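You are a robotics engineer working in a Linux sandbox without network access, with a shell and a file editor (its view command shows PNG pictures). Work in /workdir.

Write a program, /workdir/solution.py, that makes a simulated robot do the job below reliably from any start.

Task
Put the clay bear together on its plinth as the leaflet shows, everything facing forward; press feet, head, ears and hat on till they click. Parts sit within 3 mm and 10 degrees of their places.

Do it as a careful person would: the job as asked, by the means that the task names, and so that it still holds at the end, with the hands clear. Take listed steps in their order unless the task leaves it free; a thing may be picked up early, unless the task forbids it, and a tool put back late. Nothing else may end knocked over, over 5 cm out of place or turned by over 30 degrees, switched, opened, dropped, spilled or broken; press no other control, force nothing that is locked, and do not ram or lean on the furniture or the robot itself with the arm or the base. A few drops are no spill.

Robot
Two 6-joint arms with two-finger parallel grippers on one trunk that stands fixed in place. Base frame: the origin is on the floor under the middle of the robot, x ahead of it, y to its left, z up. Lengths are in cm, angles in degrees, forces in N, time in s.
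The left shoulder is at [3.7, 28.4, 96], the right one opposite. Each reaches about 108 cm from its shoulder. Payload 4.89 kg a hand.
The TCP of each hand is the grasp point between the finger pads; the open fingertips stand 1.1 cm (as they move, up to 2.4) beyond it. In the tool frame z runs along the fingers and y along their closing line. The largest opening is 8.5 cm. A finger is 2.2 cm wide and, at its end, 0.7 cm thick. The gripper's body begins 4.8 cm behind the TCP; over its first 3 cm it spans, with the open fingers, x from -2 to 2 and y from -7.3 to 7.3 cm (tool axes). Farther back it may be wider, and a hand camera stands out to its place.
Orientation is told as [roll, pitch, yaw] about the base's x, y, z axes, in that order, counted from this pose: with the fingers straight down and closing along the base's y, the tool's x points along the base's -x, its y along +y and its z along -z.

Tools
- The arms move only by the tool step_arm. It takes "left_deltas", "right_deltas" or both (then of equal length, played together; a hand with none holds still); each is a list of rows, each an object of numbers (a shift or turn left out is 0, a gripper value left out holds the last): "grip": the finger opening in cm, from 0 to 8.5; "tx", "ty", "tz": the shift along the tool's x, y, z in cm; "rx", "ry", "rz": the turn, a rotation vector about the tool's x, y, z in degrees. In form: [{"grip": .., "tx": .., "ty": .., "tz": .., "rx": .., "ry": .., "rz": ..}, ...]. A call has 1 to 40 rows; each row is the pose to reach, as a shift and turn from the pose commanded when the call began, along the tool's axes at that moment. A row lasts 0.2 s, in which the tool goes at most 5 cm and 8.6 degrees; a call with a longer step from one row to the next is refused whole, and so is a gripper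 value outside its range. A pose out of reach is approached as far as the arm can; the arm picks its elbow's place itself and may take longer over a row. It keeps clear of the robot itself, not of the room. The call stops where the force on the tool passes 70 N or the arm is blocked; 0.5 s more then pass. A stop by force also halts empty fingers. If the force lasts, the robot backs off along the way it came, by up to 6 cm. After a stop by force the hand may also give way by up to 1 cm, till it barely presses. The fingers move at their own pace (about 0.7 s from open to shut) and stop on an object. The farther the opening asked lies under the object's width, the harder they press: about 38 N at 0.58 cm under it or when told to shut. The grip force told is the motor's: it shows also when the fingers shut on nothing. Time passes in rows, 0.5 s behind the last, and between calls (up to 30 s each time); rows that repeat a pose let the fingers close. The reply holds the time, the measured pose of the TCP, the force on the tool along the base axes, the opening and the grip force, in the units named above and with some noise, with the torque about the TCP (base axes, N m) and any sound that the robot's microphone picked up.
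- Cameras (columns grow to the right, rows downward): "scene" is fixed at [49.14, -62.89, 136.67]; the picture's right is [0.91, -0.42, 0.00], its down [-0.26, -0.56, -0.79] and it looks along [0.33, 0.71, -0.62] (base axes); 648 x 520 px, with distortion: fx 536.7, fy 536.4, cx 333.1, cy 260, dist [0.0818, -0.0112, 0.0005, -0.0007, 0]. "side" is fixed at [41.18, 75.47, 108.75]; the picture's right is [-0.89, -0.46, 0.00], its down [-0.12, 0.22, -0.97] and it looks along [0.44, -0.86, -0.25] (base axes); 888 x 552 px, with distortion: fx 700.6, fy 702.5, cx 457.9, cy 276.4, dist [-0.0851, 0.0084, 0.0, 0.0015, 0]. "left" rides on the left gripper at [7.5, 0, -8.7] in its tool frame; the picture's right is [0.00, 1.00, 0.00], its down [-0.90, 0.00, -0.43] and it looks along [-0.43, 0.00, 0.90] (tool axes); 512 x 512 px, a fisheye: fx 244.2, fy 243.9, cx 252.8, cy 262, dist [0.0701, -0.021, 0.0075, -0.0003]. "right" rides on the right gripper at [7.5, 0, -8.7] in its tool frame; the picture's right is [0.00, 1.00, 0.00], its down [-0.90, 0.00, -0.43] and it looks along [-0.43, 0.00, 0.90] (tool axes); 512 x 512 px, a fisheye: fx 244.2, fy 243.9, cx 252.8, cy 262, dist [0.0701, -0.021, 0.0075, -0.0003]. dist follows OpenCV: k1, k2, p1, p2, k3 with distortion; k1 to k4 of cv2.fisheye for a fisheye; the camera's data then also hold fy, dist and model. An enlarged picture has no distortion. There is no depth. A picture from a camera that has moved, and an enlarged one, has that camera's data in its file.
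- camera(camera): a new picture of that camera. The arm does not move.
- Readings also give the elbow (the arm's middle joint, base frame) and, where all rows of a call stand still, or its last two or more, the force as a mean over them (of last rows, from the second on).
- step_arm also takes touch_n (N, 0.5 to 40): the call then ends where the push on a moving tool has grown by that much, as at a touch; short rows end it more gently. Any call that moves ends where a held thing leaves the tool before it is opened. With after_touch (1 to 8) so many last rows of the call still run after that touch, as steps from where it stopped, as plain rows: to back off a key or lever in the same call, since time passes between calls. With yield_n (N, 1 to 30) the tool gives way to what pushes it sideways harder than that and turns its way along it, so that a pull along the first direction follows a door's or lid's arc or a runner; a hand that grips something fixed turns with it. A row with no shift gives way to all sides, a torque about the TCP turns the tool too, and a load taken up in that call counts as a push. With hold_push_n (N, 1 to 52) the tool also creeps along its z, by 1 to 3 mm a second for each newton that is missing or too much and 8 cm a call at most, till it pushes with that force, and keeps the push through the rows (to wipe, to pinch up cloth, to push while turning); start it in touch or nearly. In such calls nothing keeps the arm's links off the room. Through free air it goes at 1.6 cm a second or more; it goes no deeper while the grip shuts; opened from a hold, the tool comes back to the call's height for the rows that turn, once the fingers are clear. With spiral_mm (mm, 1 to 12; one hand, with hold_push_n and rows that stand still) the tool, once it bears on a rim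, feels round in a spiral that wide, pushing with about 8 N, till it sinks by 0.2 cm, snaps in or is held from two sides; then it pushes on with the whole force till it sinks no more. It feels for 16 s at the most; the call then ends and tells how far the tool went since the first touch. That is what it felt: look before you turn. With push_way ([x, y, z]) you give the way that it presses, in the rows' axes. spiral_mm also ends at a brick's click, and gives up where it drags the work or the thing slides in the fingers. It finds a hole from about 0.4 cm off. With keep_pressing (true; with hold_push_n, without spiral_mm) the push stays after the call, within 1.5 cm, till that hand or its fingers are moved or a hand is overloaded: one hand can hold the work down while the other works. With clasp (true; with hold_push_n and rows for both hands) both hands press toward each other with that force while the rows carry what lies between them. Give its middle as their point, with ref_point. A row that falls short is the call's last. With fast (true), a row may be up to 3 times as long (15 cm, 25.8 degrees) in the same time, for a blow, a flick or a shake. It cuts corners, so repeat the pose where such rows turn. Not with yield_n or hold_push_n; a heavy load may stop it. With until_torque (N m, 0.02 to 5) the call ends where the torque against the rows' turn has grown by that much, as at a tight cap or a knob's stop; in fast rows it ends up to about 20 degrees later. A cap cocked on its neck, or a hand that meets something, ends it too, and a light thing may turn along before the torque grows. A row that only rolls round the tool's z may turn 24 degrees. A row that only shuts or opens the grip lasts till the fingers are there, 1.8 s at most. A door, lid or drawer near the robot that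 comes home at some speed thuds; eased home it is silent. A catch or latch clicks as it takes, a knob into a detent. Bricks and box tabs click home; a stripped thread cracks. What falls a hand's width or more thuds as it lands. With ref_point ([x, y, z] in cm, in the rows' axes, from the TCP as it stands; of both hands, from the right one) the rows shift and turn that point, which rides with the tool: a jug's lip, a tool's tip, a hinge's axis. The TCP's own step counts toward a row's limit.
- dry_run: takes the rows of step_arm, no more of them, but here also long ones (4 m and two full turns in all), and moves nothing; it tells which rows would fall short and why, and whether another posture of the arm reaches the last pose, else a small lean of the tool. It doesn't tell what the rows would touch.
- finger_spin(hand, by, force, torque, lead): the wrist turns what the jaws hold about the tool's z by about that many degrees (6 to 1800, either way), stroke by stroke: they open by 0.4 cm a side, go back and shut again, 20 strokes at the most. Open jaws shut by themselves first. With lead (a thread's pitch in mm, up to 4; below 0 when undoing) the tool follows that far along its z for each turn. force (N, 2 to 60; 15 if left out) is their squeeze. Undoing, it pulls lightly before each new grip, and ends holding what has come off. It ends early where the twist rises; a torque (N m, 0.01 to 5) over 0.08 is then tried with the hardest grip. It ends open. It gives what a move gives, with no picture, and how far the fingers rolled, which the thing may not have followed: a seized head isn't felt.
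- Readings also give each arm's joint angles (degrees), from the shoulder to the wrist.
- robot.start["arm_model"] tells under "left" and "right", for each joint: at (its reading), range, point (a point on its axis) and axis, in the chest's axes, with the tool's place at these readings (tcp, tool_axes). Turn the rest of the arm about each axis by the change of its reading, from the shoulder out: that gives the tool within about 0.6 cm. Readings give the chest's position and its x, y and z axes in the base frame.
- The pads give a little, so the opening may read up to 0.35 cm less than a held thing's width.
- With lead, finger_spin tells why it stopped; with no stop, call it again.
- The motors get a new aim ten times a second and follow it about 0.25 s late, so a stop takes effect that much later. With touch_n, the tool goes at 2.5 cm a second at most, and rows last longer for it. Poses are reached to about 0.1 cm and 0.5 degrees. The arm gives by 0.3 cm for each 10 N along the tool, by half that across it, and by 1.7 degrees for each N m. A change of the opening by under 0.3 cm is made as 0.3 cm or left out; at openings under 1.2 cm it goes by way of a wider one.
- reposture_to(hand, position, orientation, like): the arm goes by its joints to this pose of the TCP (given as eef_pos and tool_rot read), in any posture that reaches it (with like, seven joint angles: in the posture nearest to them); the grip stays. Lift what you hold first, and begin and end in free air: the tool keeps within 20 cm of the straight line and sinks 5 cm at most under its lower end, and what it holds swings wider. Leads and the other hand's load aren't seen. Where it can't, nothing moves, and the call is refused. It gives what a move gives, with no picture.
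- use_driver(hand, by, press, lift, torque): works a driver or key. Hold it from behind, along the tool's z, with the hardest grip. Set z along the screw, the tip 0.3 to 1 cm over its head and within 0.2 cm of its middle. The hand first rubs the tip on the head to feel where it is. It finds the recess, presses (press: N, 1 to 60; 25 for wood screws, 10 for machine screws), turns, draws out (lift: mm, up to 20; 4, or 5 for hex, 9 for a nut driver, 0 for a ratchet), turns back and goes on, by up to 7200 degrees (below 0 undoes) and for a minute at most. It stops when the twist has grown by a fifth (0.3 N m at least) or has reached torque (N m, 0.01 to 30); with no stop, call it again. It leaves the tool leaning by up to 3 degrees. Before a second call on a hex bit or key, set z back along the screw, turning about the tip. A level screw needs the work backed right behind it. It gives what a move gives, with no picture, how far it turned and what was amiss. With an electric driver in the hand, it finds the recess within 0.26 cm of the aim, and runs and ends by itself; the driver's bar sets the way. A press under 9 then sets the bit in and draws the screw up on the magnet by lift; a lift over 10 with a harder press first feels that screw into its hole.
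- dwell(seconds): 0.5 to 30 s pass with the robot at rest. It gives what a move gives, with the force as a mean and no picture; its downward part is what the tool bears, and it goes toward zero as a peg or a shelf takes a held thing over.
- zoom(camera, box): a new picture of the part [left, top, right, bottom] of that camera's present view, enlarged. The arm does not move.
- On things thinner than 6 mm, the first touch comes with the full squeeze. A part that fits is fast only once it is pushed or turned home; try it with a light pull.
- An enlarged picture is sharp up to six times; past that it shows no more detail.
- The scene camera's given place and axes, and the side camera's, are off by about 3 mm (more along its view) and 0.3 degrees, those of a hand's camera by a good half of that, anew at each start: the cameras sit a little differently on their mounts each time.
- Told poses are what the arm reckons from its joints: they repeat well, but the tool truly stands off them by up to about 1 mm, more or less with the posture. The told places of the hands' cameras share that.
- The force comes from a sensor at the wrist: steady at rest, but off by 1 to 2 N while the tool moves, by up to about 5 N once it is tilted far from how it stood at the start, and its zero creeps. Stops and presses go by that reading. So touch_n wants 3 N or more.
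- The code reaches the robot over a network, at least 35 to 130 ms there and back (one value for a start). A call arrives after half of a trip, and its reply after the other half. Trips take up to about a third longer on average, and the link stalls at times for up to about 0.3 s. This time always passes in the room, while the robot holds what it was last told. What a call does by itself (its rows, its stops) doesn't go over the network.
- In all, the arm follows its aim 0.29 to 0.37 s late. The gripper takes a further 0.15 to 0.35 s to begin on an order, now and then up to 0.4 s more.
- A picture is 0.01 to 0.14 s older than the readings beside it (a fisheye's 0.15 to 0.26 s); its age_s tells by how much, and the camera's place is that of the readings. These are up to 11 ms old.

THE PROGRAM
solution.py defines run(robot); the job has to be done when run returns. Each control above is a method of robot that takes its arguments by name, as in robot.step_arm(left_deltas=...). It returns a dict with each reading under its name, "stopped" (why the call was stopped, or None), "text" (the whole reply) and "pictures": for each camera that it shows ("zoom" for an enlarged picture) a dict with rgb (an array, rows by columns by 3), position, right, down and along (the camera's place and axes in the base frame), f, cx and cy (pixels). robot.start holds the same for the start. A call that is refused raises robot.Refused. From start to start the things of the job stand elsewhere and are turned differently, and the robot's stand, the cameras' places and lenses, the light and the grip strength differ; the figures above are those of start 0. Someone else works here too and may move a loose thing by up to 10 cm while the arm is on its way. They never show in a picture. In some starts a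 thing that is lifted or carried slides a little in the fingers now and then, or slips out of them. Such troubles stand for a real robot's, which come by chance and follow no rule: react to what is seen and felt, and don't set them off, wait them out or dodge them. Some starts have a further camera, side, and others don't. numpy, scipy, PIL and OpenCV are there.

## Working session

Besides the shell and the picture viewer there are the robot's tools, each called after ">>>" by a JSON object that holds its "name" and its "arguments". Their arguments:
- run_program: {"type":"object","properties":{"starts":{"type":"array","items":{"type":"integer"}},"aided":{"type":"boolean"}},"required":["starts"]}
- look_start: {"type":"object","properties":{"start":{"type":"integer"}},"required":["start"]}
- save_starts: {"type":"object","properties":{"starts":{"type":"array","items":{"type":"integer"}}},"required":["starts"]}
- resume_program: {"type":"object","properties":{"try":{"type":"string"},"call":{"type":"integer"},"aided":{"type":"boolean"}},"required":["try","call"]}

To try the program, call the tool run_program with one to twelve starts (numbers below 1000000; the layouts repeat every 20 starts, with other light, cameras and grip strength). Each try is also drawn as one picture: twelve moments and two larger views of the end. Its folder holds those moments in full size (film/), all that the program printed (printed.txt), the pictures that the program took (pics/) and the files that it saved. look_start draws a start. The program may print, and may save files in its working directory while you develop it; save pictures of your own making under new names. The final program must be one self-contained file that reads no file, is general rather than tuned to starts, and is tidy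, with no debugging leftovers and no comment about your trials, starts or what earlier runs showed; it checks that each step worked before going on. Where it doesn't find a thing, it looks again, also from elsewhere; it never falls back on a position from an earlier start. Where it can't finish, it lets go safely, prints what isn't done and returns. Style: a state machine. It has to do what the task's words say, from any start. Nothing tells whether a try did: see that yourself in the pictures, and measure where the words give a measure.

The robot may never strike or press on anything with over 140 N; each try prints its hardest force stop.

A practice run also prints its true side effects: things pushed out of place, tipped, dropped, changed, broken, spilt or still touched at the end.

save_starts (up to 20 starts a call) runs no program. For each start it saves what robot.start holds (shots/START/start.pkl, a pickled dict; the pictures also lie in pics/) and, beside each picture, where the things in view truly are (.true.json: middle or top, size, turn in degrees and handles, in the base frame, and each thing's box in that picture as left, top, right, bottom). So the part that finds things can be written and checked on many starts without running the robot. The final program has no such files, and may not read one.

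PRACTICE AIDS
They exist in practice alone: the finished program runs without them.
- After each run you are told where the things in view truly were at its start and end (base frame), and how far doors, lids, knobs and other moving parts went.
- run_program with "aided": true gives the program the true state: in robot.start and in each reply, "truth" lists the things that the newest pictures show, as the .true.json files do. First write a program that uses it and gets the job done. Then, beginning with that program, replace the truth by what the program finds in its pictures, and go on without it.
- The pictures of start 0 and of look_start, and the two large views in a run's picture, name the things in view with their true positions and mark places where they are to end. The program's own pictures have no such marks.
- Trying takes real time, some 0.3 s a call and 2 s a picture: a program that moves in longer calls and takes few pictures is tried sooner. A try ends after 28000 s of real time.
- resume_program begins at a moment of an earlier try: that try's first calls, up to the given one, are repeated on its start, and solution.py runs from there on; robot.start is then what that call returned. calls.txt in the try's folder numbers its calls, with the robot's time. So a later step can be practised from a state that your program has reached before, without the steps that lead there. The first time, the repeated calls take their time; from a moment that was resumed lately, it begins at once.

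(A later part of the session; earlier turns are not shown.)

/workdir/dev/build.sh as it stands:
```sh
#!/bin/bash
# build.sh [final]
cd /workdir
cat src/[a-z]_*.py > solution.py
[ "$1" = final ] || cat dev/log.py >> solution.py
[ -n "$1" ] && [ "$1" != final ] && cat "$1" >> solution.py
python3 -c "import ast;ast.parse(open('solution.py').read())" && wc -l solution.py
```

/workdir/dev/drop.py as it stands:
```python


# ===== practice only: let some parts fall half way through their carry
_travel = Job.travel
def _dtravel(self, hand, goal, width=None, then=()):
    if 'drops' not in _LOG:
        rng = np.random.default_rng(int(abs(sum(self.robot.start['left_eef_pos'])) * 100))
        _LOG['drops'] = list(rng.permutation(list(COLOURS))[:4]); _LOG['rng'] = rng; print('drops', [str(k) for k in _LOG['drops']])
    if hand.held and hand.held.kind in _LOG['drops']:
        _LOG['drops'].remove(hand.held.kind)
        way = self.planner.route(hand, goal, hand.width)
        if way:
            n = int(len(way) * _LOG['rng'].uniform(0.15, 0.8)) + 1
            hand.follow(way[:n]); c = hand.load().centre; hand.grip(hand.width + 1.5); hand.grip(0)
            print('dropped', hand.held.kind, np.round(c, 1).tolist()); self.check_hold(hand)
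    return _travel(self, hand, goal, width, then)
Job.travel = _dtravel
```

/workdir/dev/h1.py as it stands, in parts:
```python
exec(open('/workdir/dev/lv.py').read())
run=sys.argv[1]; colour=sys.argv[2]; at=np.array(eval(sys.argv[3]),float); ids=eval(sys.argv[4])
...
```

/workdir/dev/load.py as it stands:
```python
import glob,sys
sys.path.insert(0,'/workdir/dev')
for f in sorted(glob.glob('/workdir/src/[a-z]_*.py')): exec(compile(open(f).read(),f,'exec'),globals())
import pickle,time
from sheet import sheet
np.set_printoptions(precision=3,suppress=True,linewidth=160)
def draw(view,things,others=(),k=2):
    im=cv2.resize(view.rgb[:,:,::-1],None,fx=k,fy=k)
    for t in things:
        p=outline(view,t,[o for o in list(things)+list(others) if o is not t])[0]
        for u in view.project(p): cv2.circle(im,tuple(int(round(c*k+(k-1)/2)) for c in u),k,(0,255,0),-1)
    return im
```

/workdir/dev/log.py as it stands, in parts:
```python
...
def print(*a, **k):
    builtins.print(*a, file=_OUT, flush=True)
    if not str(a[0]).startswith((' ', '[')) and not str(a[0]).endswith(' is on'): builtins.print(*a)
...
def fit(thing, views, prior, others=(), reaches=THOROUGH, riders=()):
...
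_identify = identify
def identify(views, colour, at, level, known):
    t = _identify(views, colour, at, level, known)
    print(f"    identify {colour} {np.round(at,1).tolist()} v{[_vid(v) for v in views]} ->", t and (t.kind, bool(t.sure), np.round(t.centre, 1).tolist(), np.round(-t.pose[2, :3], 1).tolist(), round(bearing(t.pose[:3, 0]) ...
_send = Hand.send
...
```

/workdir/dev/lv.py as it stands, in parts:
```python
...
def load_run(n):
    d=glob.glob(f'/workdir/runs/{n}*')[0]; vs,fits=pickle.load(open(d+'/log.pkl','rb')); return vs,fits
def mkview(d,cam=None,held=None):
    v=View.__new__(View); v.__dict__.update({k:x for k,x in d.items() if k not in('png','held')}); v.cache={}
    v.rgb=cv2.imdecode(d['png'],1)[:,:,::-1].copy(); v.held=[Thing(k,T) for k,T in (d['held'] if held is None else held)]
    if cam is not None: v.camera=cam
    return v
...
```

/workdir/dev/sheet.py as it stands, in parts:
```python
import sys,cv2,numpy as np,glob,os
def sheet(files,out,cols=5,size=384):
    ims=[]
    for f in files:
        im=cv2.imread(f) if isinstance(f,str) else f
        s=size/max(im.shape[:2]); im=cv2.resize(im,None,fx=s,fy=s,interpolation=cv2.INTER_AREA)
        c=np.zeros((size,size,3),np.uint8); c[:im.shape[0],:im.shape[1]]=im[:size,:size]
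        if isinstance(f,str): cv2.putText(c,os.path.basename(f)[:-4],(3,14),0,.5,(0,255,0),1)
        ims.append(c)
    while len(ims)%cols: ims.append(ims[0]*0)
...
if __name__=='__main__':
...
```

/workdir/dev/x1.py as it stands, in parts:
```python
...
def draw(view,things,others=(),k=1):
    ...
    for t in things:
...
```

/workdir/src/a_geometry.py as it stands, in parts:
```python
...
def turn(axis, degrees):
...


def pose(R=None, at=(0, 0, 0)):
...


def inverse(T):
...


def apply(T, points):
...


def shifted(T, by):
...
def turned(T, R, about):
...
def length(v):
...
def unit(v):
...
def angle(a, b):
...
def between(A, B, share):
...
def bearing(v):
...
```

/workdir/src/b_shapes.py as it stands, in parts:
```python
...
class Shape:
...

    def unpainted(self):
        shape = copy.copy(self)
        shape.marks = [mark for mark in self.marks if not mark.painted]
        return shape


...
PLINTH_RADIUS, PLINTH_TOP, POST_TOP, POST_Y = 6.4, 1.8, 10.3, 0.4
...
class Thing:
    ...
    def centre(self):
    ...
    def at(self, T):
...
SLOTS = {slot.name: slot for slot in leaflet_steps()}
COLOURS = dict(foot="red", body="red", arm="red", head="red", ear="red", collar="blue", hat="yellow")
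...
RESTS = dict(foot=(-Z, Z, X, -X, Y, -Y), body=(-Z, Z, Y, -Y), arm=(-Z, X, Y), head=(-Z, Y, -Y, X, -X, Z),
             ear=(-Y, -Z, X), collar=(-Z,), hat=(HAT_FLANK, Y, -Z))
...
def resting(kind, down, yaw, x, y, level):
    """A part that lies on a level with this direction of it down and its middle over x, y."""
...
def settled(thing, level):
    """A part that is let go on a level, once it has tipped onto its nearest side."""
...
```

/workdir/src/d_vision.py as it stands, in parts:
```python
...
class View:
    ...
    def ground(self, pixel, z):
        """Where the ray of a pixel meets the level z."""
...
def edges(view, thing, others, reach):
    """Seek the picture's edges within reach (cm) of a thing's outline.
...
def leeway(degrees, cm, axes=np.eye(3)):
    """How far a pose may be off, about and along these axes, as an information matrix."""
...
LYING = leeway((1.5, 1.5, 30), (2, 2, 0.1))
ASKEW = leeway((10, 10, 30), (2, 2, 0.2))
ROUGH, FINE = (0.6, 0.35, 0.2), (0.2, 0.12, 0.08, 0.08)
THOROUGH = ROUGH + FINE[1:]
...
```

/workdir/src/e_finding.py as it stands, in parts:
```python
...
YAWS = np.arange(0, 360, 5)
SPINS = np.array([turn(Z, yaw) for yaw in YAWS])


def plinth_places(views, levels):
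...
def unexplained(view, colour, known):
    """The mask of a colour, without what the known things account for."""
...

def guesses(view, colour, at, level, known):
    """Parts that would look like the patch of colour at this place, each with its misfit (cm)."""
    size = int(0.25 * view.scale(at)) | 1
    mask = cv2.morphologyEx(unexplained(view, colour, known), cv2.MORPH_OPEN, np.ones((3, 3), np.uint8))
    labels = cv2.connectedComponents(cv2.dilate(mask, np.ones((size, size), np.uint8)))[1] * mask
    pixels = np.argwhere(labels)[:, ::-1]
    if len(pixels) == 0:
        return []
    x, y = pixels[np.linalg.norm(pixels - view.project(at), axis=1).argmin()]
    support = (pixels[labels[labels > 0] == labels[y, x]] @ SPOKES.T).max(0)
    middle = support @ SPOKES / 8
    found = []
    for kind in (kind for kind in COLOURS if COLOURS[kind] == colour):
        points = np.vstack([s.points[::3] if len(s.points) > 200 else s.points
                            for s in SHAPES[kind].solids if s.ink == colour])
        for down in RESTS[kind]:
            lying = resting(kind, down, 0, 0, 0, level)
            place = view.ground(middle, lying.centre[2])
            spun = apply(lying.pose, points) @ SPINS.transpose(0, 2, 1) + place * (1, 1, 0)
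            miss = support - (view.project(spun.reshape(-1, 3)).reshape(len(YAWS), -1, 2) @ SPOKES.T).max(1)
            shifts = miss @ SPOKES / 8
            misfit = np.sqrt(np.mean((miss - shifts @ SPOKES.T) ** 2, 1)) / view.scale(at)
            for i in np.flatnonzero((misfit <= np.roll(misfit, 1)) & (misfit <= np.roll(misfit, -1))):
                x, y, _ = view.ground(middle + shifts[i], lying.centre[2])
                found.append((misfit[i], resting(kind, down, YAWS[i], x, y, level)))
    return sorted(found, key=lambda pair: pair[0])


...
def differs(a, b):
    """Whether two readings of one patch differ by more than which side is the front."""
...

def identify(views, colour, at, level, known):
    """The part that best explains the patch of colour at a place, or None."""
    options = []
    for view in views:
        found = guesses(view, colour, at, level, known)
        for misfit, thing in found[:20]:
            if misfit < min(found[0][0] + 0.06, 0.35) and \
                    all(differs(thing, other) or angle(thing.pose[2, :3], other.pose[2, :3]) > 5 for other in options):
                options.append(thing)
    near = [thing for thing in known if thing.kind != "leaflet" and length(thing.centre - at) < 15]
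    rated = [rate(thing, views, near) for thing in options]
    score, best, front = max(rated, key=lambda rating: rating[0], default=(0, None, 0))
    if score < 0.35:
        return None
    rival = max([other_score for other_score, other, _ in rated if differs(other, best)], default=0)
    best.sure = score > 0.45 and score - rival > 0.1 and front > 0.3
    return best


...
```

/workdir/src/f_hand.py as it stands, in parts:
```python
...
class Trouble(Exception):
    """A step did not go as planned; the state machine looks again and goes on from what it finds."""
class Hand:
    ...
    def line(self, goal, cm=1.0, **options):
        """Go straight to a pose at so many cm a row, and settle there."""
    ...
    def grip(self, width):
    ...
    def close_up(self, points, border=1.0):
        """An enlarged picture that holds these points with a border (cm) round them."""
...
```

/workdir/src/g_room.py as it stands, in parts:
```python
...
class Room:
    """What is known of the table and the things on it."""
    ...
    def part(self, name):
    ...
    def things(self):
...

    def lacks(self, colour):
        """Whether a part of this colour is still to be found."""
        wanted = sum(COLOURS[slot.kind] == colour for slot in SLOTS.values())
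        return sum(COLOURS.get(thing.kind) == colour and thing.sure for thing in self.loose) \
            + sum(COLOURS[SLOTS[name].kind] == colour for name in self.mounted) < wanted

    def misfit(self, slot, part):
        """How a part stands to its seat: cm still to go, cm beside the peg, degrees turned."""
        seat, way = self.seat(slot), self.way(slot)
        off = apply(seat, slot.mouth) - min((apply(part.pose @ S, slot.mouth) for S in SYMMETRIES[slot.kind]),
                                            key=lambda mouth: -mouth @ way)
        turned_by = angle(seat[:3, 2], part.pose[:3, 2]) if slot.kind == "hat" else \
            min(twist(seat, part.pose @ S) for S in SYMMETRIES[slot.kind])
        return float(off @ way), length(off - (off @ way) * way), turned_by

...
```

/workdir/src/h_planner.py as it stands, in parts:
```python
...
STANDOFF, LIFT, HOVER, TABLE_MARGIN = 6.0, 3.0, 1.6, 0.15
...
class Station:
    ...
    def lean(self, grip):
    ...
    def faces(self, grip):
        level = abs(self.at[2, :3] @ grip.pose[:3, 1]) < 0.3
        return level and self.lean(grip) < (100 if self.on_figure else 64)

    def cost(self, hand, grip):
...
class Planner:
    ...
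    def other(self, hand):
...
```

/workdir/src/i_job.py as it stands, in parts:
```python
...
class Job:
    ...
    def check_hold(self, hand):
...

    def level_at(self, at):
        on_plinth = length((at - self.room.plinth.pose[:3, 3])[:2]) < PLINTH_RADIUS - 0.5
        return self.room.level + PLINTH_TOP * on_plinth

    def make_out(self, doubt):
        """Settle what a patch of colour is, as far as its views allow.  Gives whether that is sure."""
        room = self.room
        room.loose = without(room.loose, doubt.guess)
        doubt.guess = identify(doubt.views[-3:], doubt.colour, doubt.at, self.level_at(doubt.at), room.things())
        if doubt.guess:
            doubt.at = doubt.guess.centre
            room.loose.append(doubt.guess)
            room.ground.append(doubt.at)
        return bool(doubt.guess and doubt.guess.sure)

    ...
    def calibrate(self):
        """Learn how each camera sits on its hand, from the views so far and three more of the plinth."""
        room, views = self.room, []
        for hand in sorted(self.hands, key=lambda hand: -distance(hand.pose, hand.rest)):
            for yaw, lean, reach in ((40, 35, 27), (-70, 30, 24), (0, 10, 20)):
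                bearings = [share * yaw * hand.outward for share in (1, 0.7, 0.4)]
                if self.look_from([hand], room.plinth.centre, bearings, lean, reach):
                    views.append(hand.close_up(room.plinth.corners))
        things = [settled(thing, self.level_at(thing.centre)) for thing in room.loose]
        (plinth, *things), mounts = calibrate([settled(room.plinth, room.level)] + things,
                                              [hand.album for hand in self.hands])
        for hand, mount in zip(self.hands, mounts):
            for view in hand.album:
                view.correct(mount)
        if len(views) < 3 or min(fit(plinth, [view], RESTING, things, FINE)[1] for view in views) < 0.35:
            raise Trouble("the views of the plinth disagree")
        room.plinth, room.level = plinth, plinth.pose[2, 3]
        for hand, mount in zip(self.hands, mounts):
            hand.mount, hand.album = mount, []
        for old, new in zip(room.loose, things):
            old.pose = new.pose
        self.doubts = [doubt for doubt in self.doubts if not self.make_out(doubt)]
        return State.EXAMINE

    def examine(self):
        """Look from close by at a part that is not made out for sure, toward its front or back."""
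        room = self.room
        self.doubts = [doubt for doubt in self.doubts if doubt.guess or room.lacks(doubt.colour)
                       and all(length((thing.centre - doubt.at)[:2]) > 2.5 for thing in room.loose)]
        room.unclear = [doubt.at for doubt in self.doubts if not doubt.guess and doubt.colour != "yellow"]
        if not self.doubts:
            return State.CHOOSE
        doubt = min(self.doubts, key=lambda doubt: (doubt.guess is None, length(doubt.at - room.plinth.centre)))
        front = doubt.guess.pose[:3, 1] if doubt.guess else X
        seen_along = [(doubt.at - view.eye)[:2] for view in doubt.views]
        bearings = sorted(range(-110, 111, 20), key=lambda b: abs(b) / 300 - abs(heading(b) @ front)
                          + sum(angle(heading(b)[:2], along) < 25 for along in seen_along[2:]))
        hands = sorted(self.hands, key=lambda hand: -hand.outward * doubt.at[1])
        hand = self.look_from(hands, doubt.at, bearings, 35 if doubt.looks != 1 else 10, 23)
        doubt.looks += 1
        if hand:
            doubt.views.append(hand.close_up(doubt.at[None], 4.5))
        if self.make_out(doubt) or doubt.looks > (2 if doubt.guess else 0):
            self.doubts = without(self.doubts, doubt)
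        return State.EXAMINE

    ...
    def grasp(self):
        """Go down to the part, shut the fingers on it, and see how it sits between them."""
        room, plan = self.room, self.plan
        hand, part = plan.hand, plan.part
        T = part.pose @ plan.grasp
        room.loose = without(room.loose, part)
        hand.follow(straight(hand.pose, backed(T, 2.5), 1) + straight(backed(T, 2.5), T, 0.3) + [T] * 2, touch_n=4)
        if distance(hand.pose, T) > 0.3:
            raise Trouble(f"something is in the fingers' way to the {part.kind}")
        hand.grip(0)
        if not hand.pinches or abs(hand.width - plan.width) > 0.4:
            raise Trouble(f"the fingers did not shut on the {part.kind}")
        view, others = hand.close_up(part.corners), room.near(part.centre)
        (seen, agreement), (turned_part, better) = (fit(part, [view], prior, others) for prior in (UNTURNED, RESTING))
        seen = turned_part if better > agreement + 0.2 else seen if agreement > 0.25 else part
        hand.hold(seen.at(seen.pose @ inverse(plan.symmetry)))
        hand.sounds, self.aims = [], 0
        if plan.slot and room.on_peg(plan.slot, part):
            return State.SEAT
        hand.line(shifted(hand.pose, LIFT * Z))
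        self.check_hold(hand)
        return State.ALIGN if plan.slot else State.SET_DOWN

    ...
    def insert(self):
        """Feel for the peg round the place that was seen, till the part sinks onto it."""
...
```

View /workdir/view/s.png

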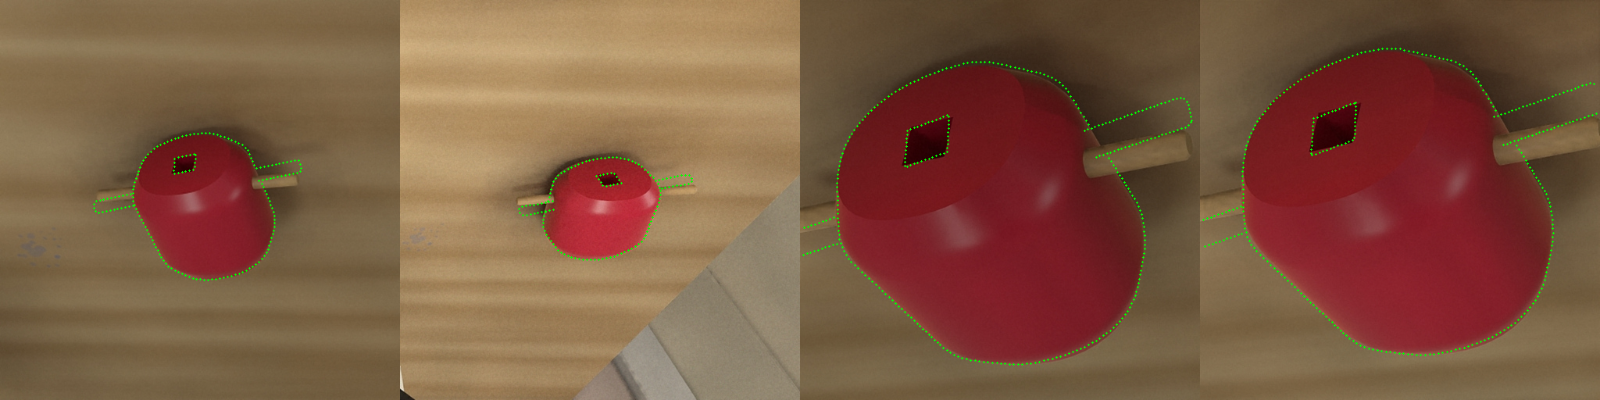

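```bash
cd /workdir; python3 - <<'EOF'
import sys; sys.path.insert(0,'/workdir/dev'); from ed import F
F('e').rep('''def guesses(view, colour, at, level, known):
    """Parts that would look like the patch of colour at this place, each with its misfit (cm)."""
''','''def guesses(view, colour, at, level, known, rests):
    """Parts, resting in one of these ways, that would look like the patch at this place, each with its misfit (cm)."""
''').rep('''    for kind in (kind for kind in COLOURS if COLOURS[kind] == colour):
''','''    for kind in (kind for kind in rests if COLOURS[kind] == colour):
''').rep("for down in RESTS[kind]:\n            lying","for down in rests[kind]:\n            lying").between("def identify(","    rated = [",'''def identify(views, colour, at, level, known, fallen=()):
    """The part that best explains the patch of colour at a place, or None.  The fallen kinds may lie at any angle."""
    near = [thing for thing in known if thing.kind != "leaflet" and length(thing.centre - at) < 15]
    options, askew = [], []
    for view in views:
        found = guesses(view, colour, at, level, known, RESTS)
        for misfit, thing in found[:20]:
            if misfit < min(found[0][0] + 0.06, 0.35) and \\
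                    all(differs(thing, other) or angle(thing.pose[2, :3], other.pose[2, :3]) > 5 for other in options):
                options.append(thing)
        for _, thing in guesses(view, colour, at, level, known, dict.fromkeys(fallen, ALL_ROUND))[:16]:
            if all(differs(thing, other) for other in askew):
                askew.append(thing)
    askew = [fit(Thing(thing.kind, thing.pose, thing.shape.unpainted()), views, FALLEN, near, (1, 0.8) + THOROUGH[:-2])
             for thing in askew]
    options += [Thing(thing.kind, thing.pose) for thing, _ in sorted(askew, key=lambda pair: -pair[1])[:6]]
''').rep('''SPINS = np.array([turn(Z, yaw) for yaw in YAWS])
''','''SPINS = np.array([turn(Z, yaw) for yaw in YAWS])
ALL_ROUND = [turn(Z, 137.5 * i) @ (np.sqrt(1 - z * z), 0, z) for i, z in enumerate(np.linspace(-0.98, 0.98, 60))]
''')
F('d').rep('''ROUGH, FINE =''','''FALLEN = leeway(30, 2)
ROUGH, FINE =''')
F('g').between("    def lacks(","    def misfit(",'''    def lacks(self, colour):
        """The kinds of this colour of which a part is still to be found."""
        todo = Counter(slot.kind for slot in SLOTS.values() if slot.name not in self.mounted)
        return [kind for kind in todo - Counter(part.kind for part in self.loose if part.sure) if COLOURS[kind] == colour]

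''')
F('i').rep('''        doubt.guess = identify(doubt.views[-3:], doubt.colour, doubt.at, self.level_at(doubt.at), room.things())
''','''        question = doubt.views[-3:], doubt.colour, doubt.at, self.level_at(doubt.at), room.things()
        doubt.guess = identify(*question)
        if doubt.looks and not (doubt.guess and doubt.guess.sure):
            doubt.guess = identify(*question, fallen=room.lacks(doubt.colour))
''').rep('''        hand.line(shifted(hand.pose, LIFT * Z))
        self.check_hold(hand)
''','''        width = hand.width
        hand.line(shifted(hand.pose, LIFT * Z))
        if hand.pinches and abs(hand.width - width) > 0.15:
            hand.line(T, 0.3, touch_n=3)
            hand.held = None
            raise Trouble(f"the {part.kind} slides out of the fingers")
        self.check_hold(hand)
''')
F('h').rep('''        level = abs(self.at[2, :3] @ grip.pose[:3, 1]) < 0.3
        return level and self.lean(grip) < (100 if self.on_figure else 64)
''','''        return self.lean(grip) < (100 if self.on_figure else 64)
''')
EOF
sed -n '/^def identify/,/^# How a part may/p' src/e_finding.py
sed -i 's/def identify(views, colour, at, level, known):/def identify(views, colour, at, level, known, fallen=()):/; s/t = _identify(views, colour, at, level, known)/t = _identify(views, colour, at, level, known, fallen); _LOG["fits"].append(dict(who="identify", views=[_vid(v) for v in views], cams=[v.camera for v in views], colour=colour, at=at, level=level, known=[(k.kind, k.pose) for k in known], fallen=list(fallen)))/; s/v{\[_vid(v) for v in views\]} ->", t and/v{[_vid(v) for v in views]} {fallen or ""} ->", t and (_err(t),) + /' dev/log.py; grep -n "identify" dev/log.py | cut -c1-250
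grep -n "identify.*\(False\|None\)" runs/013_start3[013]/log.txt runs/013_start45/log.txt | grep -v yellow | cut -c6-150
```

```text
def identify(views, colour, at, level, known, fallen=()):
    """The part that best explains the patch of colour at a place, or None.  The fallen kinds may lie at any angle."""
    near = [thing for thing in known if thing.kind != "leaflet" and length(thing.centre - at) < 15]
    options, askew = [], []
    for view in views:
        found = guesses(view, colour, at, level, known, RESTS)
        for misfit, thing in found[:20]:
            if misfit < min(found[0][0] + 0.06, 0.35) and \
                    all(differs(thing, other) or angle(thing.pose[2, :3], other.pose[2, :3]) > 5 for other in options):
                options.append(thing)
        for _, thing in guesses(view, colour, at, level, known, dict.fromkeys(fallen, ALL_ROUND))[:16]:
            if all(differs(thing, other) for other in askew):
                askew.append(thing)
    askew = [fit(Thing(thing.kind, thing.pose, thing.shape.unpainted()), views, FALLEN, near, (1, 0.8) + THOROUGH[:-2])
             for thing in askew]
    options += [Thing(thing.kind, thing.pose) for thing, _ in sorted(askew, key=lambda pair: -pair[1])[:6]]
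    rated = [rate(thing, views, near) for thing in options]
    score, best, front = max(rated, key=lambda rating: rating[0], default=(0, None, 0))
    if score < 0.35:
        return None
    rival = max([other_score for other_score, other, _ in rated if differs(other, best)], default=0)
    best.sure = score > 0.45 and score - rival > 0.1 and front > 0.3
    return best


# How a part may have moved in the fingers, the least first: cm down, degrees swung, degrees turned.
38:_identify = identify
39:def identify(views, colour, at, level, known, fallen=()):
40:    t = _identify(views, colour, at, level, known, fallen); _LOG["fits"].append(dict(who="identify", views=[_vid(v) for v in views], cams=[v.camera for v in views], colour=colour, at=at, level=level, known=[(k.kind, k.pose) for k in known], fallen
41:    print(f"    identify {colour} {np.round(at,1).tolist()} v{[_vid(v) for v in views]} {fallen or ""} ->", t and (_err(t),) +  (t.kind, bool(t.sure), np.round(t.centre, 1).tolist(), np.round(-t.pose[2, :3], 1).tolist(), round(bearing(t.pose[:3, 0
013_start30/log.txt:14:    identify red [54.5, 11.0, 74.4] v[8] -> ('foot', False, [54.6, 10.9, 74.3], [-0.0, -0.0, -1.0], -49)
013_start30/log.txt:37:    identify red [54.6, 10.9, 74.3] v[8] -> None
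013_start31/log.txt:12:    identify red [60.8, -18.0, 74.4] v[6] -> ('head', False, [60.6, -17.0, 76.1], [0.0, 0.0, -1.0], 2)
013_start31/log.txt:15:    identify red [76.3, -5.0, 74.4] v[10, 11] -> ('foot', False, [76.8, -5.6, 74.3], [0.0, 0.0, -1.0], 0)
013_start31/log.txt:17:    identify red [83.2, 35.7, 74.4] v[13] -> ('foot', False, [83.6, 36.1, 74.2], [0.0, -0.0, -1.0], -149)
013_start31/log.txt:20:    identify red [80.2, -5.3, 74.4] v[16, 17] -> ('ear', False, [81.0, -5.6, 73.8], [0.0, -1.0, 0.0], 172)
013_start31/log.txt:36:    identify red [60.6, -17.0, 76.1] v[6] -> ('head', False, [60.6, -16.8, 76.1], [-0.0, 0.0, -1.0], 2)
013_start31/log.txt:38:    identify red [83.6, 36.1, 74.2] v[13] -> ('foot', False, [83.5, 36.1, 74.4], [0.0, 0.0, -1.0], -150)
013_start31/log.txt:189:    identify red [76.5, 5.4, 74.4] v[53, 54] -> None
013_start31/log.txt:191:    identify red [77.2, 11.8, 74.4] v[57, 58] -> None
013_start31/log.txt:193:    identify red [77.2, 11.8, 74.4] v[57, 58] -> None
013_start31/log.txt:197:    identify red [76.5, 5.4, 74.4] v[53, 54, 59] -> ('head', False, [74.6, 6.7, 76.1], [0.0, 0.0, 1.0], 161)
013_start31/log.txt:200:    identify red [74.6, 6.7, 76.1] v[54, 59, 60] -> ('body', False, [72.9, 7.6, 78.0], [0.0, 0.0, -1.0], -75)
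013_start31/log.txt:203:    identify red [72.9, 7.6, 78.0] v[59, 60, 61] -> ('body', False, [72.7, 7.7, 78.0], [-0.0, 0.0, 1.0], 113)
013_start31/log.txt:221:    identify red [73.7, 5.0, 74.4] v[66, 67] -> None
013_start33/log.txt:14:    identify red [56.9, 10.8, 74.4] v[8] -> None
013_start33/log.txt:16:    identify red [74.9, 38.0, 74.4] v[10] -> ('foot', False, [75.2, 38.4, 74.2], [0.0, -0.0, -1.0], 146)
013_start33/log.txt:47:    identify red [56.9, 10.8, 74.4] v[8] -> ('foot', False, [56.8, 10.8, 74.4], [-0.0, 0.0, -1.0], 93)
013_start33/log.txt:48:    identify red [75.2, 38.4, 74.2] v[10] -> ('foot', False, [75.0, 38.2, 74.4], [-0.0, -0.0, -1.0], 145)
013_start33/log.txt:118:    identify red [75.5, 32.2, 74.4] v[50, 51] -> None
013_start33/log.txt:137:    identify red [75.5, 32.2, 74.4] v[50, 51, 70] -> ('foot', False, [75.8, 32.4, 74.4], [0.0, -0.0, -1.0], 171)
013_start33/log.txt:256:    identify red [78.8, 8.0, 74.4] v[92, 93] -> None
013_start33/log.txt:267:    identify red [79.3, 14.1, 74.4] v[106, 107] -> None
013_start33/log.txt:285:    identify red [78.8, 8.0, 74.4] v[92, 93, 117] -> ('head', False, [78.3, 9.1, 76.1], [-0.0, 0.0, -1.0], -37)
013_start33/log.txt:288:    identify red [78.3, 9.1, 76.1] v[93, 117, 118] -> None
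013_start33/log.txt:291:    identify red [79.3, 14.1, 74.4] v[106, 107, 119] -> ('head', False, [78.6, 8.7, 76.1], [-0.0, 0.0, -1.0], -19)
013_start33/log.txt:294:    identify red [78.6, 8.7, 76.1] v[107, 119, 120] -> ('head', False, [77.8, 9.0, 76.9], [1.0, -0.0, -0.0], 63)
013_start33/log.txt:297:    identify red [77.8, 9.0, 76.9] v[119, 120, 121] -> ('head', False, [77.2, 9.2, 76.9], [1.0, 0.0, 0.0], 25)
013_start33/log.txt:322:    identify red [79.3, 7.8, 74.4] v[128, 129] -> None
013_start33/log.txt:327:    identify red [80.6, 15.1, 74.4] v[135, 136] -> None
013_start33/log.txt:331:    identify red [79.3, 7.8, 74.4] v[128, 129, 137] -> ('head', False, [77.1, 9.0, 76.9], [1.0, -0.0, -0.0], 64)
013_start33/log.txt:334:    identify red [77.1, 9.0, 76.9] v[129, 137, 138] -> None
013_start33/log.txt:337:    identify red [80.6, 15.1, 74.4] v[135, 136, 139] -> None
013_start33/log.txt:523:    identify red [67.1, 23.8, 74.4] v[190] -> ('head', False, [66.5, 23.7, 76.1], [-0.0, 0.0, -1.0], 2)
013_start45/log.txt:13:    identify red [66.3, 27.0, 74.4] v[8] -> ('foot', False, [66.6, 27.1, 74.3], [0.0, -0.0, -1.0], 10)
013_start45/log.txt:20:    identify red [93.1, -1.8, 74.4] v[21, 22] -> ('ear', False, [93.8, -2.4, 73.9], [-0.0, -1.0, -0.0], -82)
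013_start45/log.txt:36:    identify red [66.6, 27.1, 74.3] v[8] -> ('foot', False, [66.2, 27.2, 74.4], [0.0, -0.0, -1.0], 10)
```

```bash
cd /workdir; sed -i 's/{fallen or ""}/{fallen or str()}/' dev/log.py; cat > dev/h2.py <<'EOF'
exec(open('/workdir/dev/lv.py').read())
cases=[('013_start32',(90.2,17.6,74.4),(48,49,50),'body'),('013_start32',(90.6,17.3,74.4),(55,56),'body'),
('013_start31',(76.5,5.4,74.4),(53,54,59),'body'),('013_start31',(74.6,6.7,76.1),(54,59,60),'body'),
('013_start33',(78.8,8.0,74.4),(92,93,117),'body'),('013_start33',(79.3,14.1,74.4),(106,107,119),'body'),('013_start33',(79.3,7.8,74.4),(128,129,137),'body'),('013_start33',(75.5,32.2,74.4),(50,51,70),'foot')]
ims=[]; L={}
for run,at,ids,kind in cases:
    V,Fs=L[run]=L.get(run) or load_run(run); at=np.array(at)
    level=float([l for l in open(glob.glob(f'/workdir/runs/{run}*')[0]+'/log.txt') if ' level' in l][0].split()[1])
    f=[f for f in Fs if f['who']=='fit_figure' and max(f['views'])<ids[-1] and f['a']>0.5][-1]
    known=[Thing('plinth',f['end'])]+[Thing(k,f['end']@inverse(f['start'])@T) for k,T in f['riders']]
    views=[mkview(V[i]) for i in ids]; t0=time.time()
    lv=level+1.8*(length((at-known[0].pose[:3,3])[:2])<5.9)
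    t=identify(views,'red',at,lv,known,[kind]); tr=min((x for x in V[ids[-1]]['truth'] if kind in x['name']),key=lambda x:length(at-x['centre']))
    print(run,ids,t and (t.kind,t.sure,t.centre,round(angle(t.pose[:3,2],Z)),round(bearing(t.pose[:3,0]))),tr['centre'],tr['tilt'],tr['yaw'],round(time.time()-t0,1))
    ims.append(cv2.resize(draw(views[-1],[t] if t else [],known,k=1),(400,400)))
cv2.imwrite('/workdir/view/s.png',np.vstack([np.hstack(ims[:4]),np.hstack(ims[4:])]))
EOF
python3 dev/h2.py
```

```text
013_start32 (48, 49, 50) None [89.0, 17.7, 75.9] 90 -73.0 1.3
013_start32 (55, 56) None [89.0, 17.7, 75.9] 90 -73.0 0.7
013_start31 (53, 54, 59) ('head', np.False_, array([74.606,  6.729, 76.066]), 179, 161) [72.7, 7.6, 78.1] 0 -64.0 1.9
013_start31 (54, 59, 60) ('body', np.True_, array([72.805,  7.614, 78.08 ]), 0, -64) [72.7, 7.6, 78.1] 0 -64.0 2.4
013_start33 (92, 93, 117) None [76.0, 9.5, 78.1] 0 -26.0 2.1
013_start33 (106, 107, 119) ('body', np.True_, array([75.996,  9.515, 78.034]), 1, -29) [76.0, 9.5, 78.1] 0 -26.0 2.0
013_start33 (128, 129, 137) None [76.0, 9.5, 78.1] 0 -26.0 2.0
013_start33 (50, 51, 70) ('foot', np.True_, array([75.78 , 32.444, 74.416]), 4, 167) [75.8, 32.4, 74.5] 0 169.0 0.9
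```

View /workdir/view/s.png

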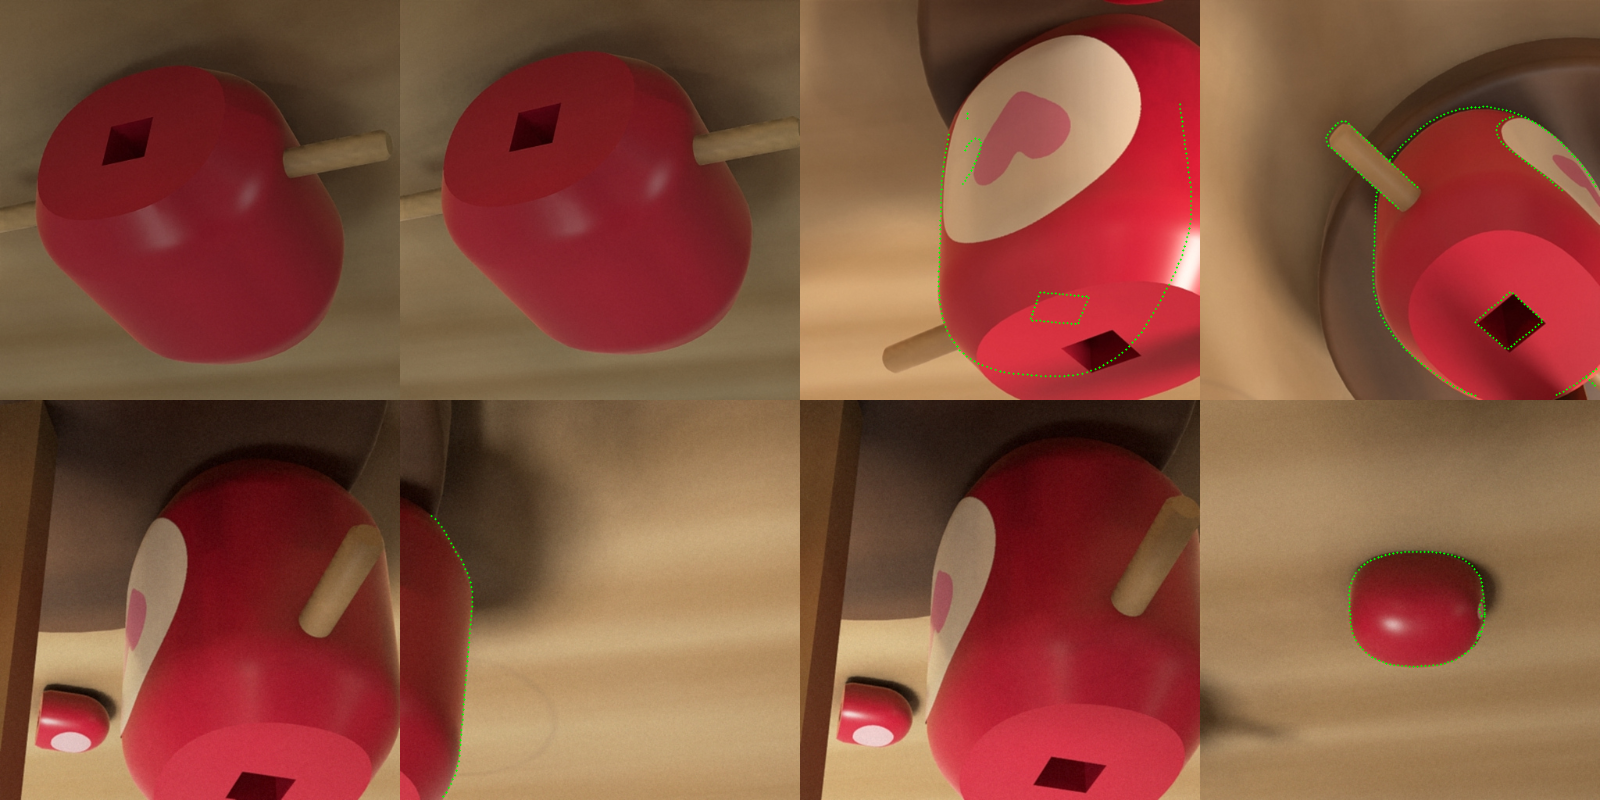

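```bash
cd /workdir; python3 - <<'EOF'
import sys; sys.path.insert(0,'/workdir/dev'); from ed import F
F('e').rep("def guesses(view, colour, at, level, known, rests):","def guesses(view, colour, at, room, rests):").rep(
"mask = cv2.morphologyEx(unexplained(view, colour, known), cv2","mask = cv2.morphologyEx(unexplained(view, colour, room.things()), cv2").rep(
'''        for down in rests[kind]:
            lying = resting(kind, down, 0, 0, 0, level)
            place = view.ground(middle, lying.centre[2])
''','''        for down, level in itertools.product(rests[kind], (room.level, room.level + PLINTH_TOP)):
            lying = resting(kind, down, 0, 0, 0, level)
            place = view.ground(middle, lying.centre[2])
            off_plinth = length((place - room.plinth.centre)[:2]) - PLINTH_RADIUS
            if off_plinth < -2 if level == room.level else off_plinth > 0.3:
                continue
''').rep("def identify(views, colour, at, level, known, fallen=()):","def identify(views, colour, at, room, fallen=()):").rep(
'''    near = [thing for thing in known if thing.kind != "leaflet" and length(thing.centre - at) < 15]
    options, askew = [], []
''','''    near, options, askew = room.near(at), [], []
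''').rep("guesses(view, colour, at, level, known, RESTS)","guesses(view, colour, at, room, RESTS)").rep("guesses(view, colour, at, level, known, dict","guesses(view, colour, at, room, dict")
F('i').between("    def level_at(","    def make_out(","").rep('''        question = doubt.views[-3:], doubt.colour, doubt.at, self.level_at(doubt.at), room.things()
        doubt.guess = identify(*question)
''','''        doubt.guess = identify(doubt.views[-3:], doubt.colour, doubt.at, room)
''').rep("identify(*question, fallen=room.lacks(doubt.colour))","identify(doubt.views[-3:], doubt.colour, doubt.at, room, room.lacks(doubt.colour))").rep(
'''        things = [settled(thing, self.level_at(thing.centre)) for thing in room.loose]
        (plinth, *things), mounts = calibrate([settled(room.plinth, room.level)] + things,
''','''        (plinth, *things), mounts = calibrate([settled(thing, room.level) for thing in (room.plinth, *room.loose)],
''').rep("doubt.views.append(hand.close_up(doubt.at[None], 4.5))","doubt.views.append(hand.close_up(doubt.at[None], 7.5))")
s=open('/workdir/dev/log.py').read()
s=s.replace("def identify(views, colour, at, level, known, fallen=()):","def identify(views, colour, at, room, fallen=()):").replace("t = _identify(views, colour, at, level, known, fallen);","t = _identify(views, colour, at, room, fallen); level, known = room.level, room.things();")
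open('/workdir/dev/log.py','w').write(s)
s=open('/workdir/dev/h2.py').read()
s=s.replace("t=identify(views,'red',at,lv,known,[kind])","room=Room(); room.level=level; room.plinth=known[0]; room.loose=known[1:]; t=identify(views,'red',at,room,[kind])")
s=s.replace("ims=[]; L={}","""ims=[]; L={}
_rate=rate
def rate(t,v,o):
    r=_rate(t,v,o)
    if len(sys.argv)>1: print('    ',t.kind,round(r[0],2),r[1].centre,-r[1].pose[2,:3],round(bearing(r[1].pose[:3,0])),round(r[2],2))
    return r
if len(sys.argv)>1: cases=[cases[int(sys.argv[1])]]*5""")
open('/workdir/dev/h2.py','w').write(s)
EOF
python3 dev/h2.py; python3 dev/h2.py 0 | head -16
```

```text
013_start32 (48, 49, 50) None [89.0, 17.7, 75.9] 90 -73.0 1.3
013_start32 (55, 56) None [89.0, 17.7, 75.9] 90 -73.0 0.7
013_start31 (53, 54, 59) ('body', np.True_, array([72.82 ,  7.612, 78.071]), 0, -64) [72.7, 7.6, 78.1] 0 -64.0 2.1
013_start31 (54, 59, 60) ('body', np.True_, array([72.805,  7.614, 78.08 ]), 0, -64) [72.7, 7.6, 78.1] 0 -64.0 2.2
013_start33 (92, 93, 117) ('body', np.True_, array([75.977,  9.484, 78.027]), 0, -26) [76.0, 9.5, 78.1] 0 -26.0 2.4
013_start33 (106, 107, 119) ('body', np.True_, array([75.996,  9.515, 78.034]), 1, -29) [76.0, 9.5, 78.1] 0 -26.0 2.3
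013_start33 (128, 129, 137) ('body', np.True_, array([75.925,  9.501, 78.07 ]), 1, -26) [76.0, 9.5, 78.1] 0 -26.0 2.2
013_start33 (50, 51, 70) ('foot', np.True_, array([75.78 , 32.444, 74.416]), 4, 167) [75.8, 32.4, 74.5] 0 169.0 0.9
     body 0.23 [89.004 17.764 75.808] [ 0.012 -1.    -0.01 ] -73 2.57
     body 0.25 [88.958 17.81  75.811] [ 0.01  -1.    -0.009] -73 2.58
     body 0.22 [89.09  17.869 75.809] [-0.    -1.    -0.001] 107 2.76
     body 0.2 [89.103 17.879 75.809] [ 0.006 -1.     0.003] 107 2.75
     body 0.31 [89.071 17.803 75.898] [-0.225 -0.974 -0.028] 108 2.65
     body 0.28 [89.057 17.805 75.905] [-0.214 -0.976 -0.035] 109 2.67
     body 0.31 [88.963 17.801 75.877] [ 0.3   -0.954 -0.024] -74 2.32
     body 0.26 [88.93  17.789 75.829] [ 0.012 -1.    -0.012] -72 2.57
     body 0.07 [88.481 17.926 76.303] [-0.92   0.091 -0.381] 39 0.12
     body 0.18 [89.145 17.912 75.849] [ 0.19  -0.981  0.026] 110 2.67
013_start32 (48, 49, 50) None [89.0, 17.7, 75.9] 90 -73.0 1.3
     body 0.23 [89.004 17.764 75.808] [ 0.012 -1.    -0.01 ] -73 2.57
     body 0.25 [88.958 17.81  75.811] [ 0.01  -1.    -0.009] -73 2.58
     body 0.22 [89.09  17.869 75.809] [-0.    -1.    -0.001] 107 2.76
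     body 0.2 [89.103 17.879 75.809] [ 0.006 -1.     0.003] 107 2.75
     body 0.31 [89.071 17.803 75.898] [-0.225 -0.974 -0.028] 108 2.65Traceback (most recent call last):
  File "/workdir/dev/h2.py", line 22, in <module>
    cv2.imwrite('/workdir/view/s.png',np.vstack([np.hstack(ims[:4]),np.hstack(ims[4:])]))
                                      ~~~~~~~~~^^^^^^^^^^^^^^^^^^^^^^^^^^^^^^^^^^^^^^^^^
    return _nx.concatenate(arrs, 0, dtype=dtype, casting=casting)
           ~~~~~~~~~~~~~~~^^^^^^^^^^^^^^^^^^^^^^^^^^^^^^^^^^^^^^^
ValueError: all the input array dimensions except for the concatenation axis must match exactly, but along dimension 1, the array at index 0 has size 1600 and the array at index 1 has size 400
```

```bash
cd /workdir; cat > dev/h3.py <<'EOF'
exec(open('/workdir/dev/lv.py').read())
V,Fs=load_run('013_start32'); views=[mkview(V[i]) for i in (48,49,50)]
ims=[]
for d,yaw in (((0.3,-0.95,0),-73),((-0.3,-0.95,0),-73)):
    t=resting('body',unit(d),0,88.96,17.8,73.42); t=t.at(turned(t.pose,turn(Z,yaw-bearing(t.pose[:3,0])),t.centre))
    f,a=fit(t,views,FALLEN,[],(0.8,)+THOROUGH); print(a,f.centre,-f.pose[2,:3],[fit(f,[v],LYING,[],FINE)[1] for v in views])
    ims.append(draw(views[2],[f],k=1))
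    p,off,w,n=edges(views[2],f,[],0.25)
    for q,o in zip(apply(inverse(f.pose),p)[::9],off[::9]):
        if len(ims)==1: print(q.round(1),round(o,2),end='; ')
    print()
cv2.imwrite('/workdir/view/s.png',np.hstack(ims))
EOF
python3 dev/h3.py
```

```text
0.2526964560862866 [88.961 17.775 75.871] [ 0.301 -0.954 -0.018] [0.3160919540229885, 0.1793103448275862, 0.3081570996978852]
[-2.7 -0.8  1. ] -0.02; [-2.6  0.   0.6] 0.03; [-2.2  0.6  0. ] 0.0; [-1.8  1.3  0. ] -0.04; [-1.   1.9  0. ] -0.04; [-0.  2.  0.] 0.01; [0.5 2.4 1. ] 0.06; [1.6 2.1 1. ] 0.04; [1.8 2.  2.3] 0.06; [1.8 2.  3.7] 0.06; [2.3 1.5 4.6] -0.01; [2.3 0.9 5.1] 0.01; [2.1 0.3 5.6] -0.01; [ 2.1 -0.6  5.6] -0.01; [ 1.5 -1.4  5.6] -0.04; [ 0.8 -1.7  5.6] -0.03; [-0.2 -1.8  5.6] 0.03; [-1.1 -2.   5.1] -0.04; [-1.8 -1.9  4.6] -0.0; [-2.3 -1.6  4.1] 0.01; [-2.3 -1.5  1. ] 0.02; [-3.3 -0.2  4.3] -0.16; [-4.4 -0.2  4.3] -0.03; [3.9 0.2 3.9] -0.04; [0.5 0.2 5.6] 0.01; [-0.1  0.5  5.6] -0.05; [-0.5 -0.   5.6] -0.05; 
0.25 [88.951 17.788 75.835] [ 0.001 -1.    -0.023] [0.17318435754189945, 0.3191489361702128, 0.24251497005988024]
```

View /workdir/view/s.png

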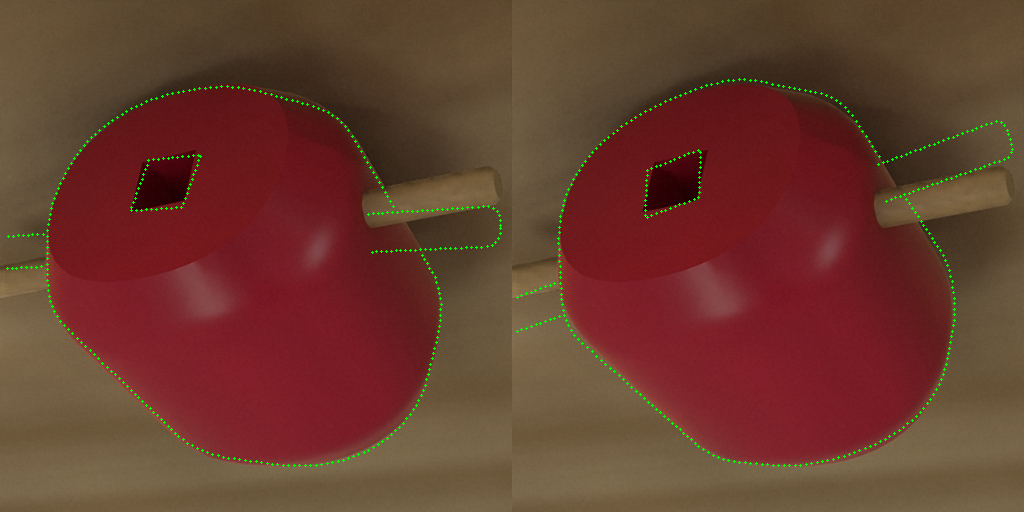

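```bash
cd /workdir; python3 - <<'EOF'
import sys; sys.path.insert(0,'/workdir/dev'); from ed import F
F('b').rep('''    def unpainted(self):
        shape = copy.copy(self)
''','''    def plain(self, dowels):
        """The shape without its paint, and with or without its dowels."""
        shape = copy.copy(self)
        shape.solids = [solid for solid in self.solids if dowels or solid.ink != "any"]
''')
F('e').rep("thing.shape.unpainted())\n    fits","thing.shape.plain(dowels=True))\n    fits").rep('''    askew = [fit(Thing(thing.kind, thing.pose, thing.shape.unpainted()), views, FALLEN, near, (1, 0.8) + THOROUGH[:-2])
             for thing in askew]
''','''    askew = [fit(Thing(thing.kind, thing.pose, thing.shape.plain(dowels=False)), views, FALLEN, near, (1,) + THOROUGH)
             for thing in askew]
''')
EOF
python3 dev/h2.py; python3 dev/h2.py 0 2>&1| head -11; sed -n 555,575p runs/013_start45/log.txt | cut -c1-150;  grep -n "dropped head" -A25 runs/013_start45/log.txt | grep identify | cut -c1-150
```

```text
013_start32 (48, 49, 50) ('body', np.True_, array([88.99 , 17.762, 75.84 ]), 90, -73) [89.0, 17.7, 75.9] 90 -73.0 0.9
013_start32 (55, 56) ('body', np.True_, array([89.048, 17.732, 75.792]), 90, -73) [89.0, 17.7, 75.9] 90 -73.0 0.5
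013_start31 (53, 54, 59) ('body', np.True_, array([72.856,  7.602, 78.039]), 0, -64) [72.7, 7.6, 78.1] 0 -64.0 1.8
013_start31 (54, 59, 60) ('body', np.True_, array([72.8  ,  7.613, 78.088]), 0, -64) [72.7, 7.6, 78.1] 0 -64.0 2.0
013_start33 (92, 93, 117) ('body', np.True_, array([75.977,  9.484, 78.027]), 0, -26) [76.0, 9.5, 78.1] 0 -26.0 2.0
013_start33 (106, 107, 119) ('body', np.True_, array([75.975,  9.525, 78.051]), 1, -28) [76.0, 9.5, 78.1] 0 -26.0 1.8
013_start33 (128, 129, 137) ('body', np.True_, array([75.963,  9.508, 78.095]), 0, -26) [76.0, 9.5, 78.1] 0 -26.0 2.0
013_start33 (50, 51, 70) ('foot', np.True_, array([75.764, 32.414, 74.413]), 3, 165) [75.8, 32.4, 74.5] 0 169.0 0.9
     body 0.23 [89.004 17.764 75.808] [ 0.012 -1.    -0.01 ] -73 2.57
     body 0.25 [88.958 17.81  75.811] [ 0.01  -1.    -0.009] -73 2.58
     body 0.22 [89.09  17.869 75.809] [-0.    -1.    -0.001] 107 2.76
     body 0.2 [89.103 17.879 75.809] [ 0.006 -1.     0.003] 107 2.75
     body 0.58 [88.99  17.762 75.84 ] [ 0.166 -0.986 -0.002] -73 2.5
     body 0.55 [88.987 17.763 75.843] [ 0.166 -0.986 -0.002] -73 2.5
     body 0.57 [88.989 17.762 75.842] [ 0.166 -0.986 -0.002] -73 2.5
     body 0.32 [89.08  17.8   75.887] [-0.212 -0.977 -0.034] 108 2.68
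     body 0.34 [89.069 17.803 75.889] [-0.208 -0.977 -0.039] 109 2.68
     body 0.32 [89.075 17.801 75.885] [-0.207 -0.978 -0.038] 109 2.68
013_start32 (48, 49, 50) ('body', np.True_, array([88.99 , 17.762, 75.84 ]), 90, -73) [89.0, 17.7, 75.9] 90 -73.0 1.0
    l 12 rows {'touch_n': 7} t=614.8 p=[82.23, 8.02, 89.0] F=[0.9, -0.1, 1.5] w=1.31 sq=30.1 stopped in row 12 (left hand): the force on the tool chan
      depth 0.57 to_go 0.12 beside 0.05 turned 0.4
      depth 0.57 to_go 0.12 beside 0.05 turned 0.4
[seat] real 736s
[press] real 736s
      depth 0.57 to_go 0.12 beside 0.05 turned 0.4
    l 16 rows {'touch_n': 18} t=617.9 p=[82.28, 8.03, 88.85] F=[-1.1, -0.3, 2.4] w=1.31 sq=30.3 stopped in row 13 (left hand): the force on the tool c
[release] real 744s
    l 1 rows  t=619.3 p=[82.25, 8.02, 88.8] F=[-0.5, 0.4, 0.6] w=1.79 sq=0.3  
    l 14 rows {'touch_n': 8} t=622.8 p=[82.18, 8.03, 94.8] F=[-0.2, 0.2, -1.5] w=1.79 sq=0.0  
[inspect] real 751s
    #285 fit_figure plinth v[130] a=0.81 d=[0.02, -0.01, -0.01] r=[0.0, 0.0, -0.2] yaw -90.1 ERR [-0.01, -0.02, -0.18] y-90t0
    #286 fit_figure plinth v[130] a=0.56 d=[0.01, -0.0, -0.02] r=[0.0, 0.0, -0.1] yaw -90.2 ERR [-0.0, -0.02, -0.19] y-90t0
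    #287 track head v[130] a=0.67 d=[0.0, 0.0, 0.0] r=[-0.0, -0.1, -0.4] yaw -90.1 ERR [-0.01, -0.02, -0.08] y-91t1
    #288 measure ear v[130] a=0.70 d=[0.05, 0.0, -0.0] r=[-0.8, -1.6, -1.6] yaw -91.5 ERR [0.02, -0.12, -0.14] y-89t1
    #289 measure ear v[130] a=0.71 d=[0.03, 0.01, -0.0] r=[-1.3, -1.2, -1.5] yaw -91.6 ERR [0.02, -0.11, -0.14] y-89t1
      judge right ear [-0.0, 0.06, 2.26]
the right ear is on
[choose] real 752s
choose: no hat in sight
[recover] real 752s
403-    identify red [73.5, 2.1, 74.4] v[100, 101] -> ('head', True, [72.6, 2.7, 75.7], [-0.1, 1.0, -0.0], 84)
404-    identify red [67.4, -16.6, 74.4] v[102, 103] -> ('ear', True, [68.0, -17.1, 74.0], [0.0, -1.0, -0.0], 69)
```

```bash
cd /workdir; dev/build.sh dev/drop.py
```

```text
2279 solution.py
```

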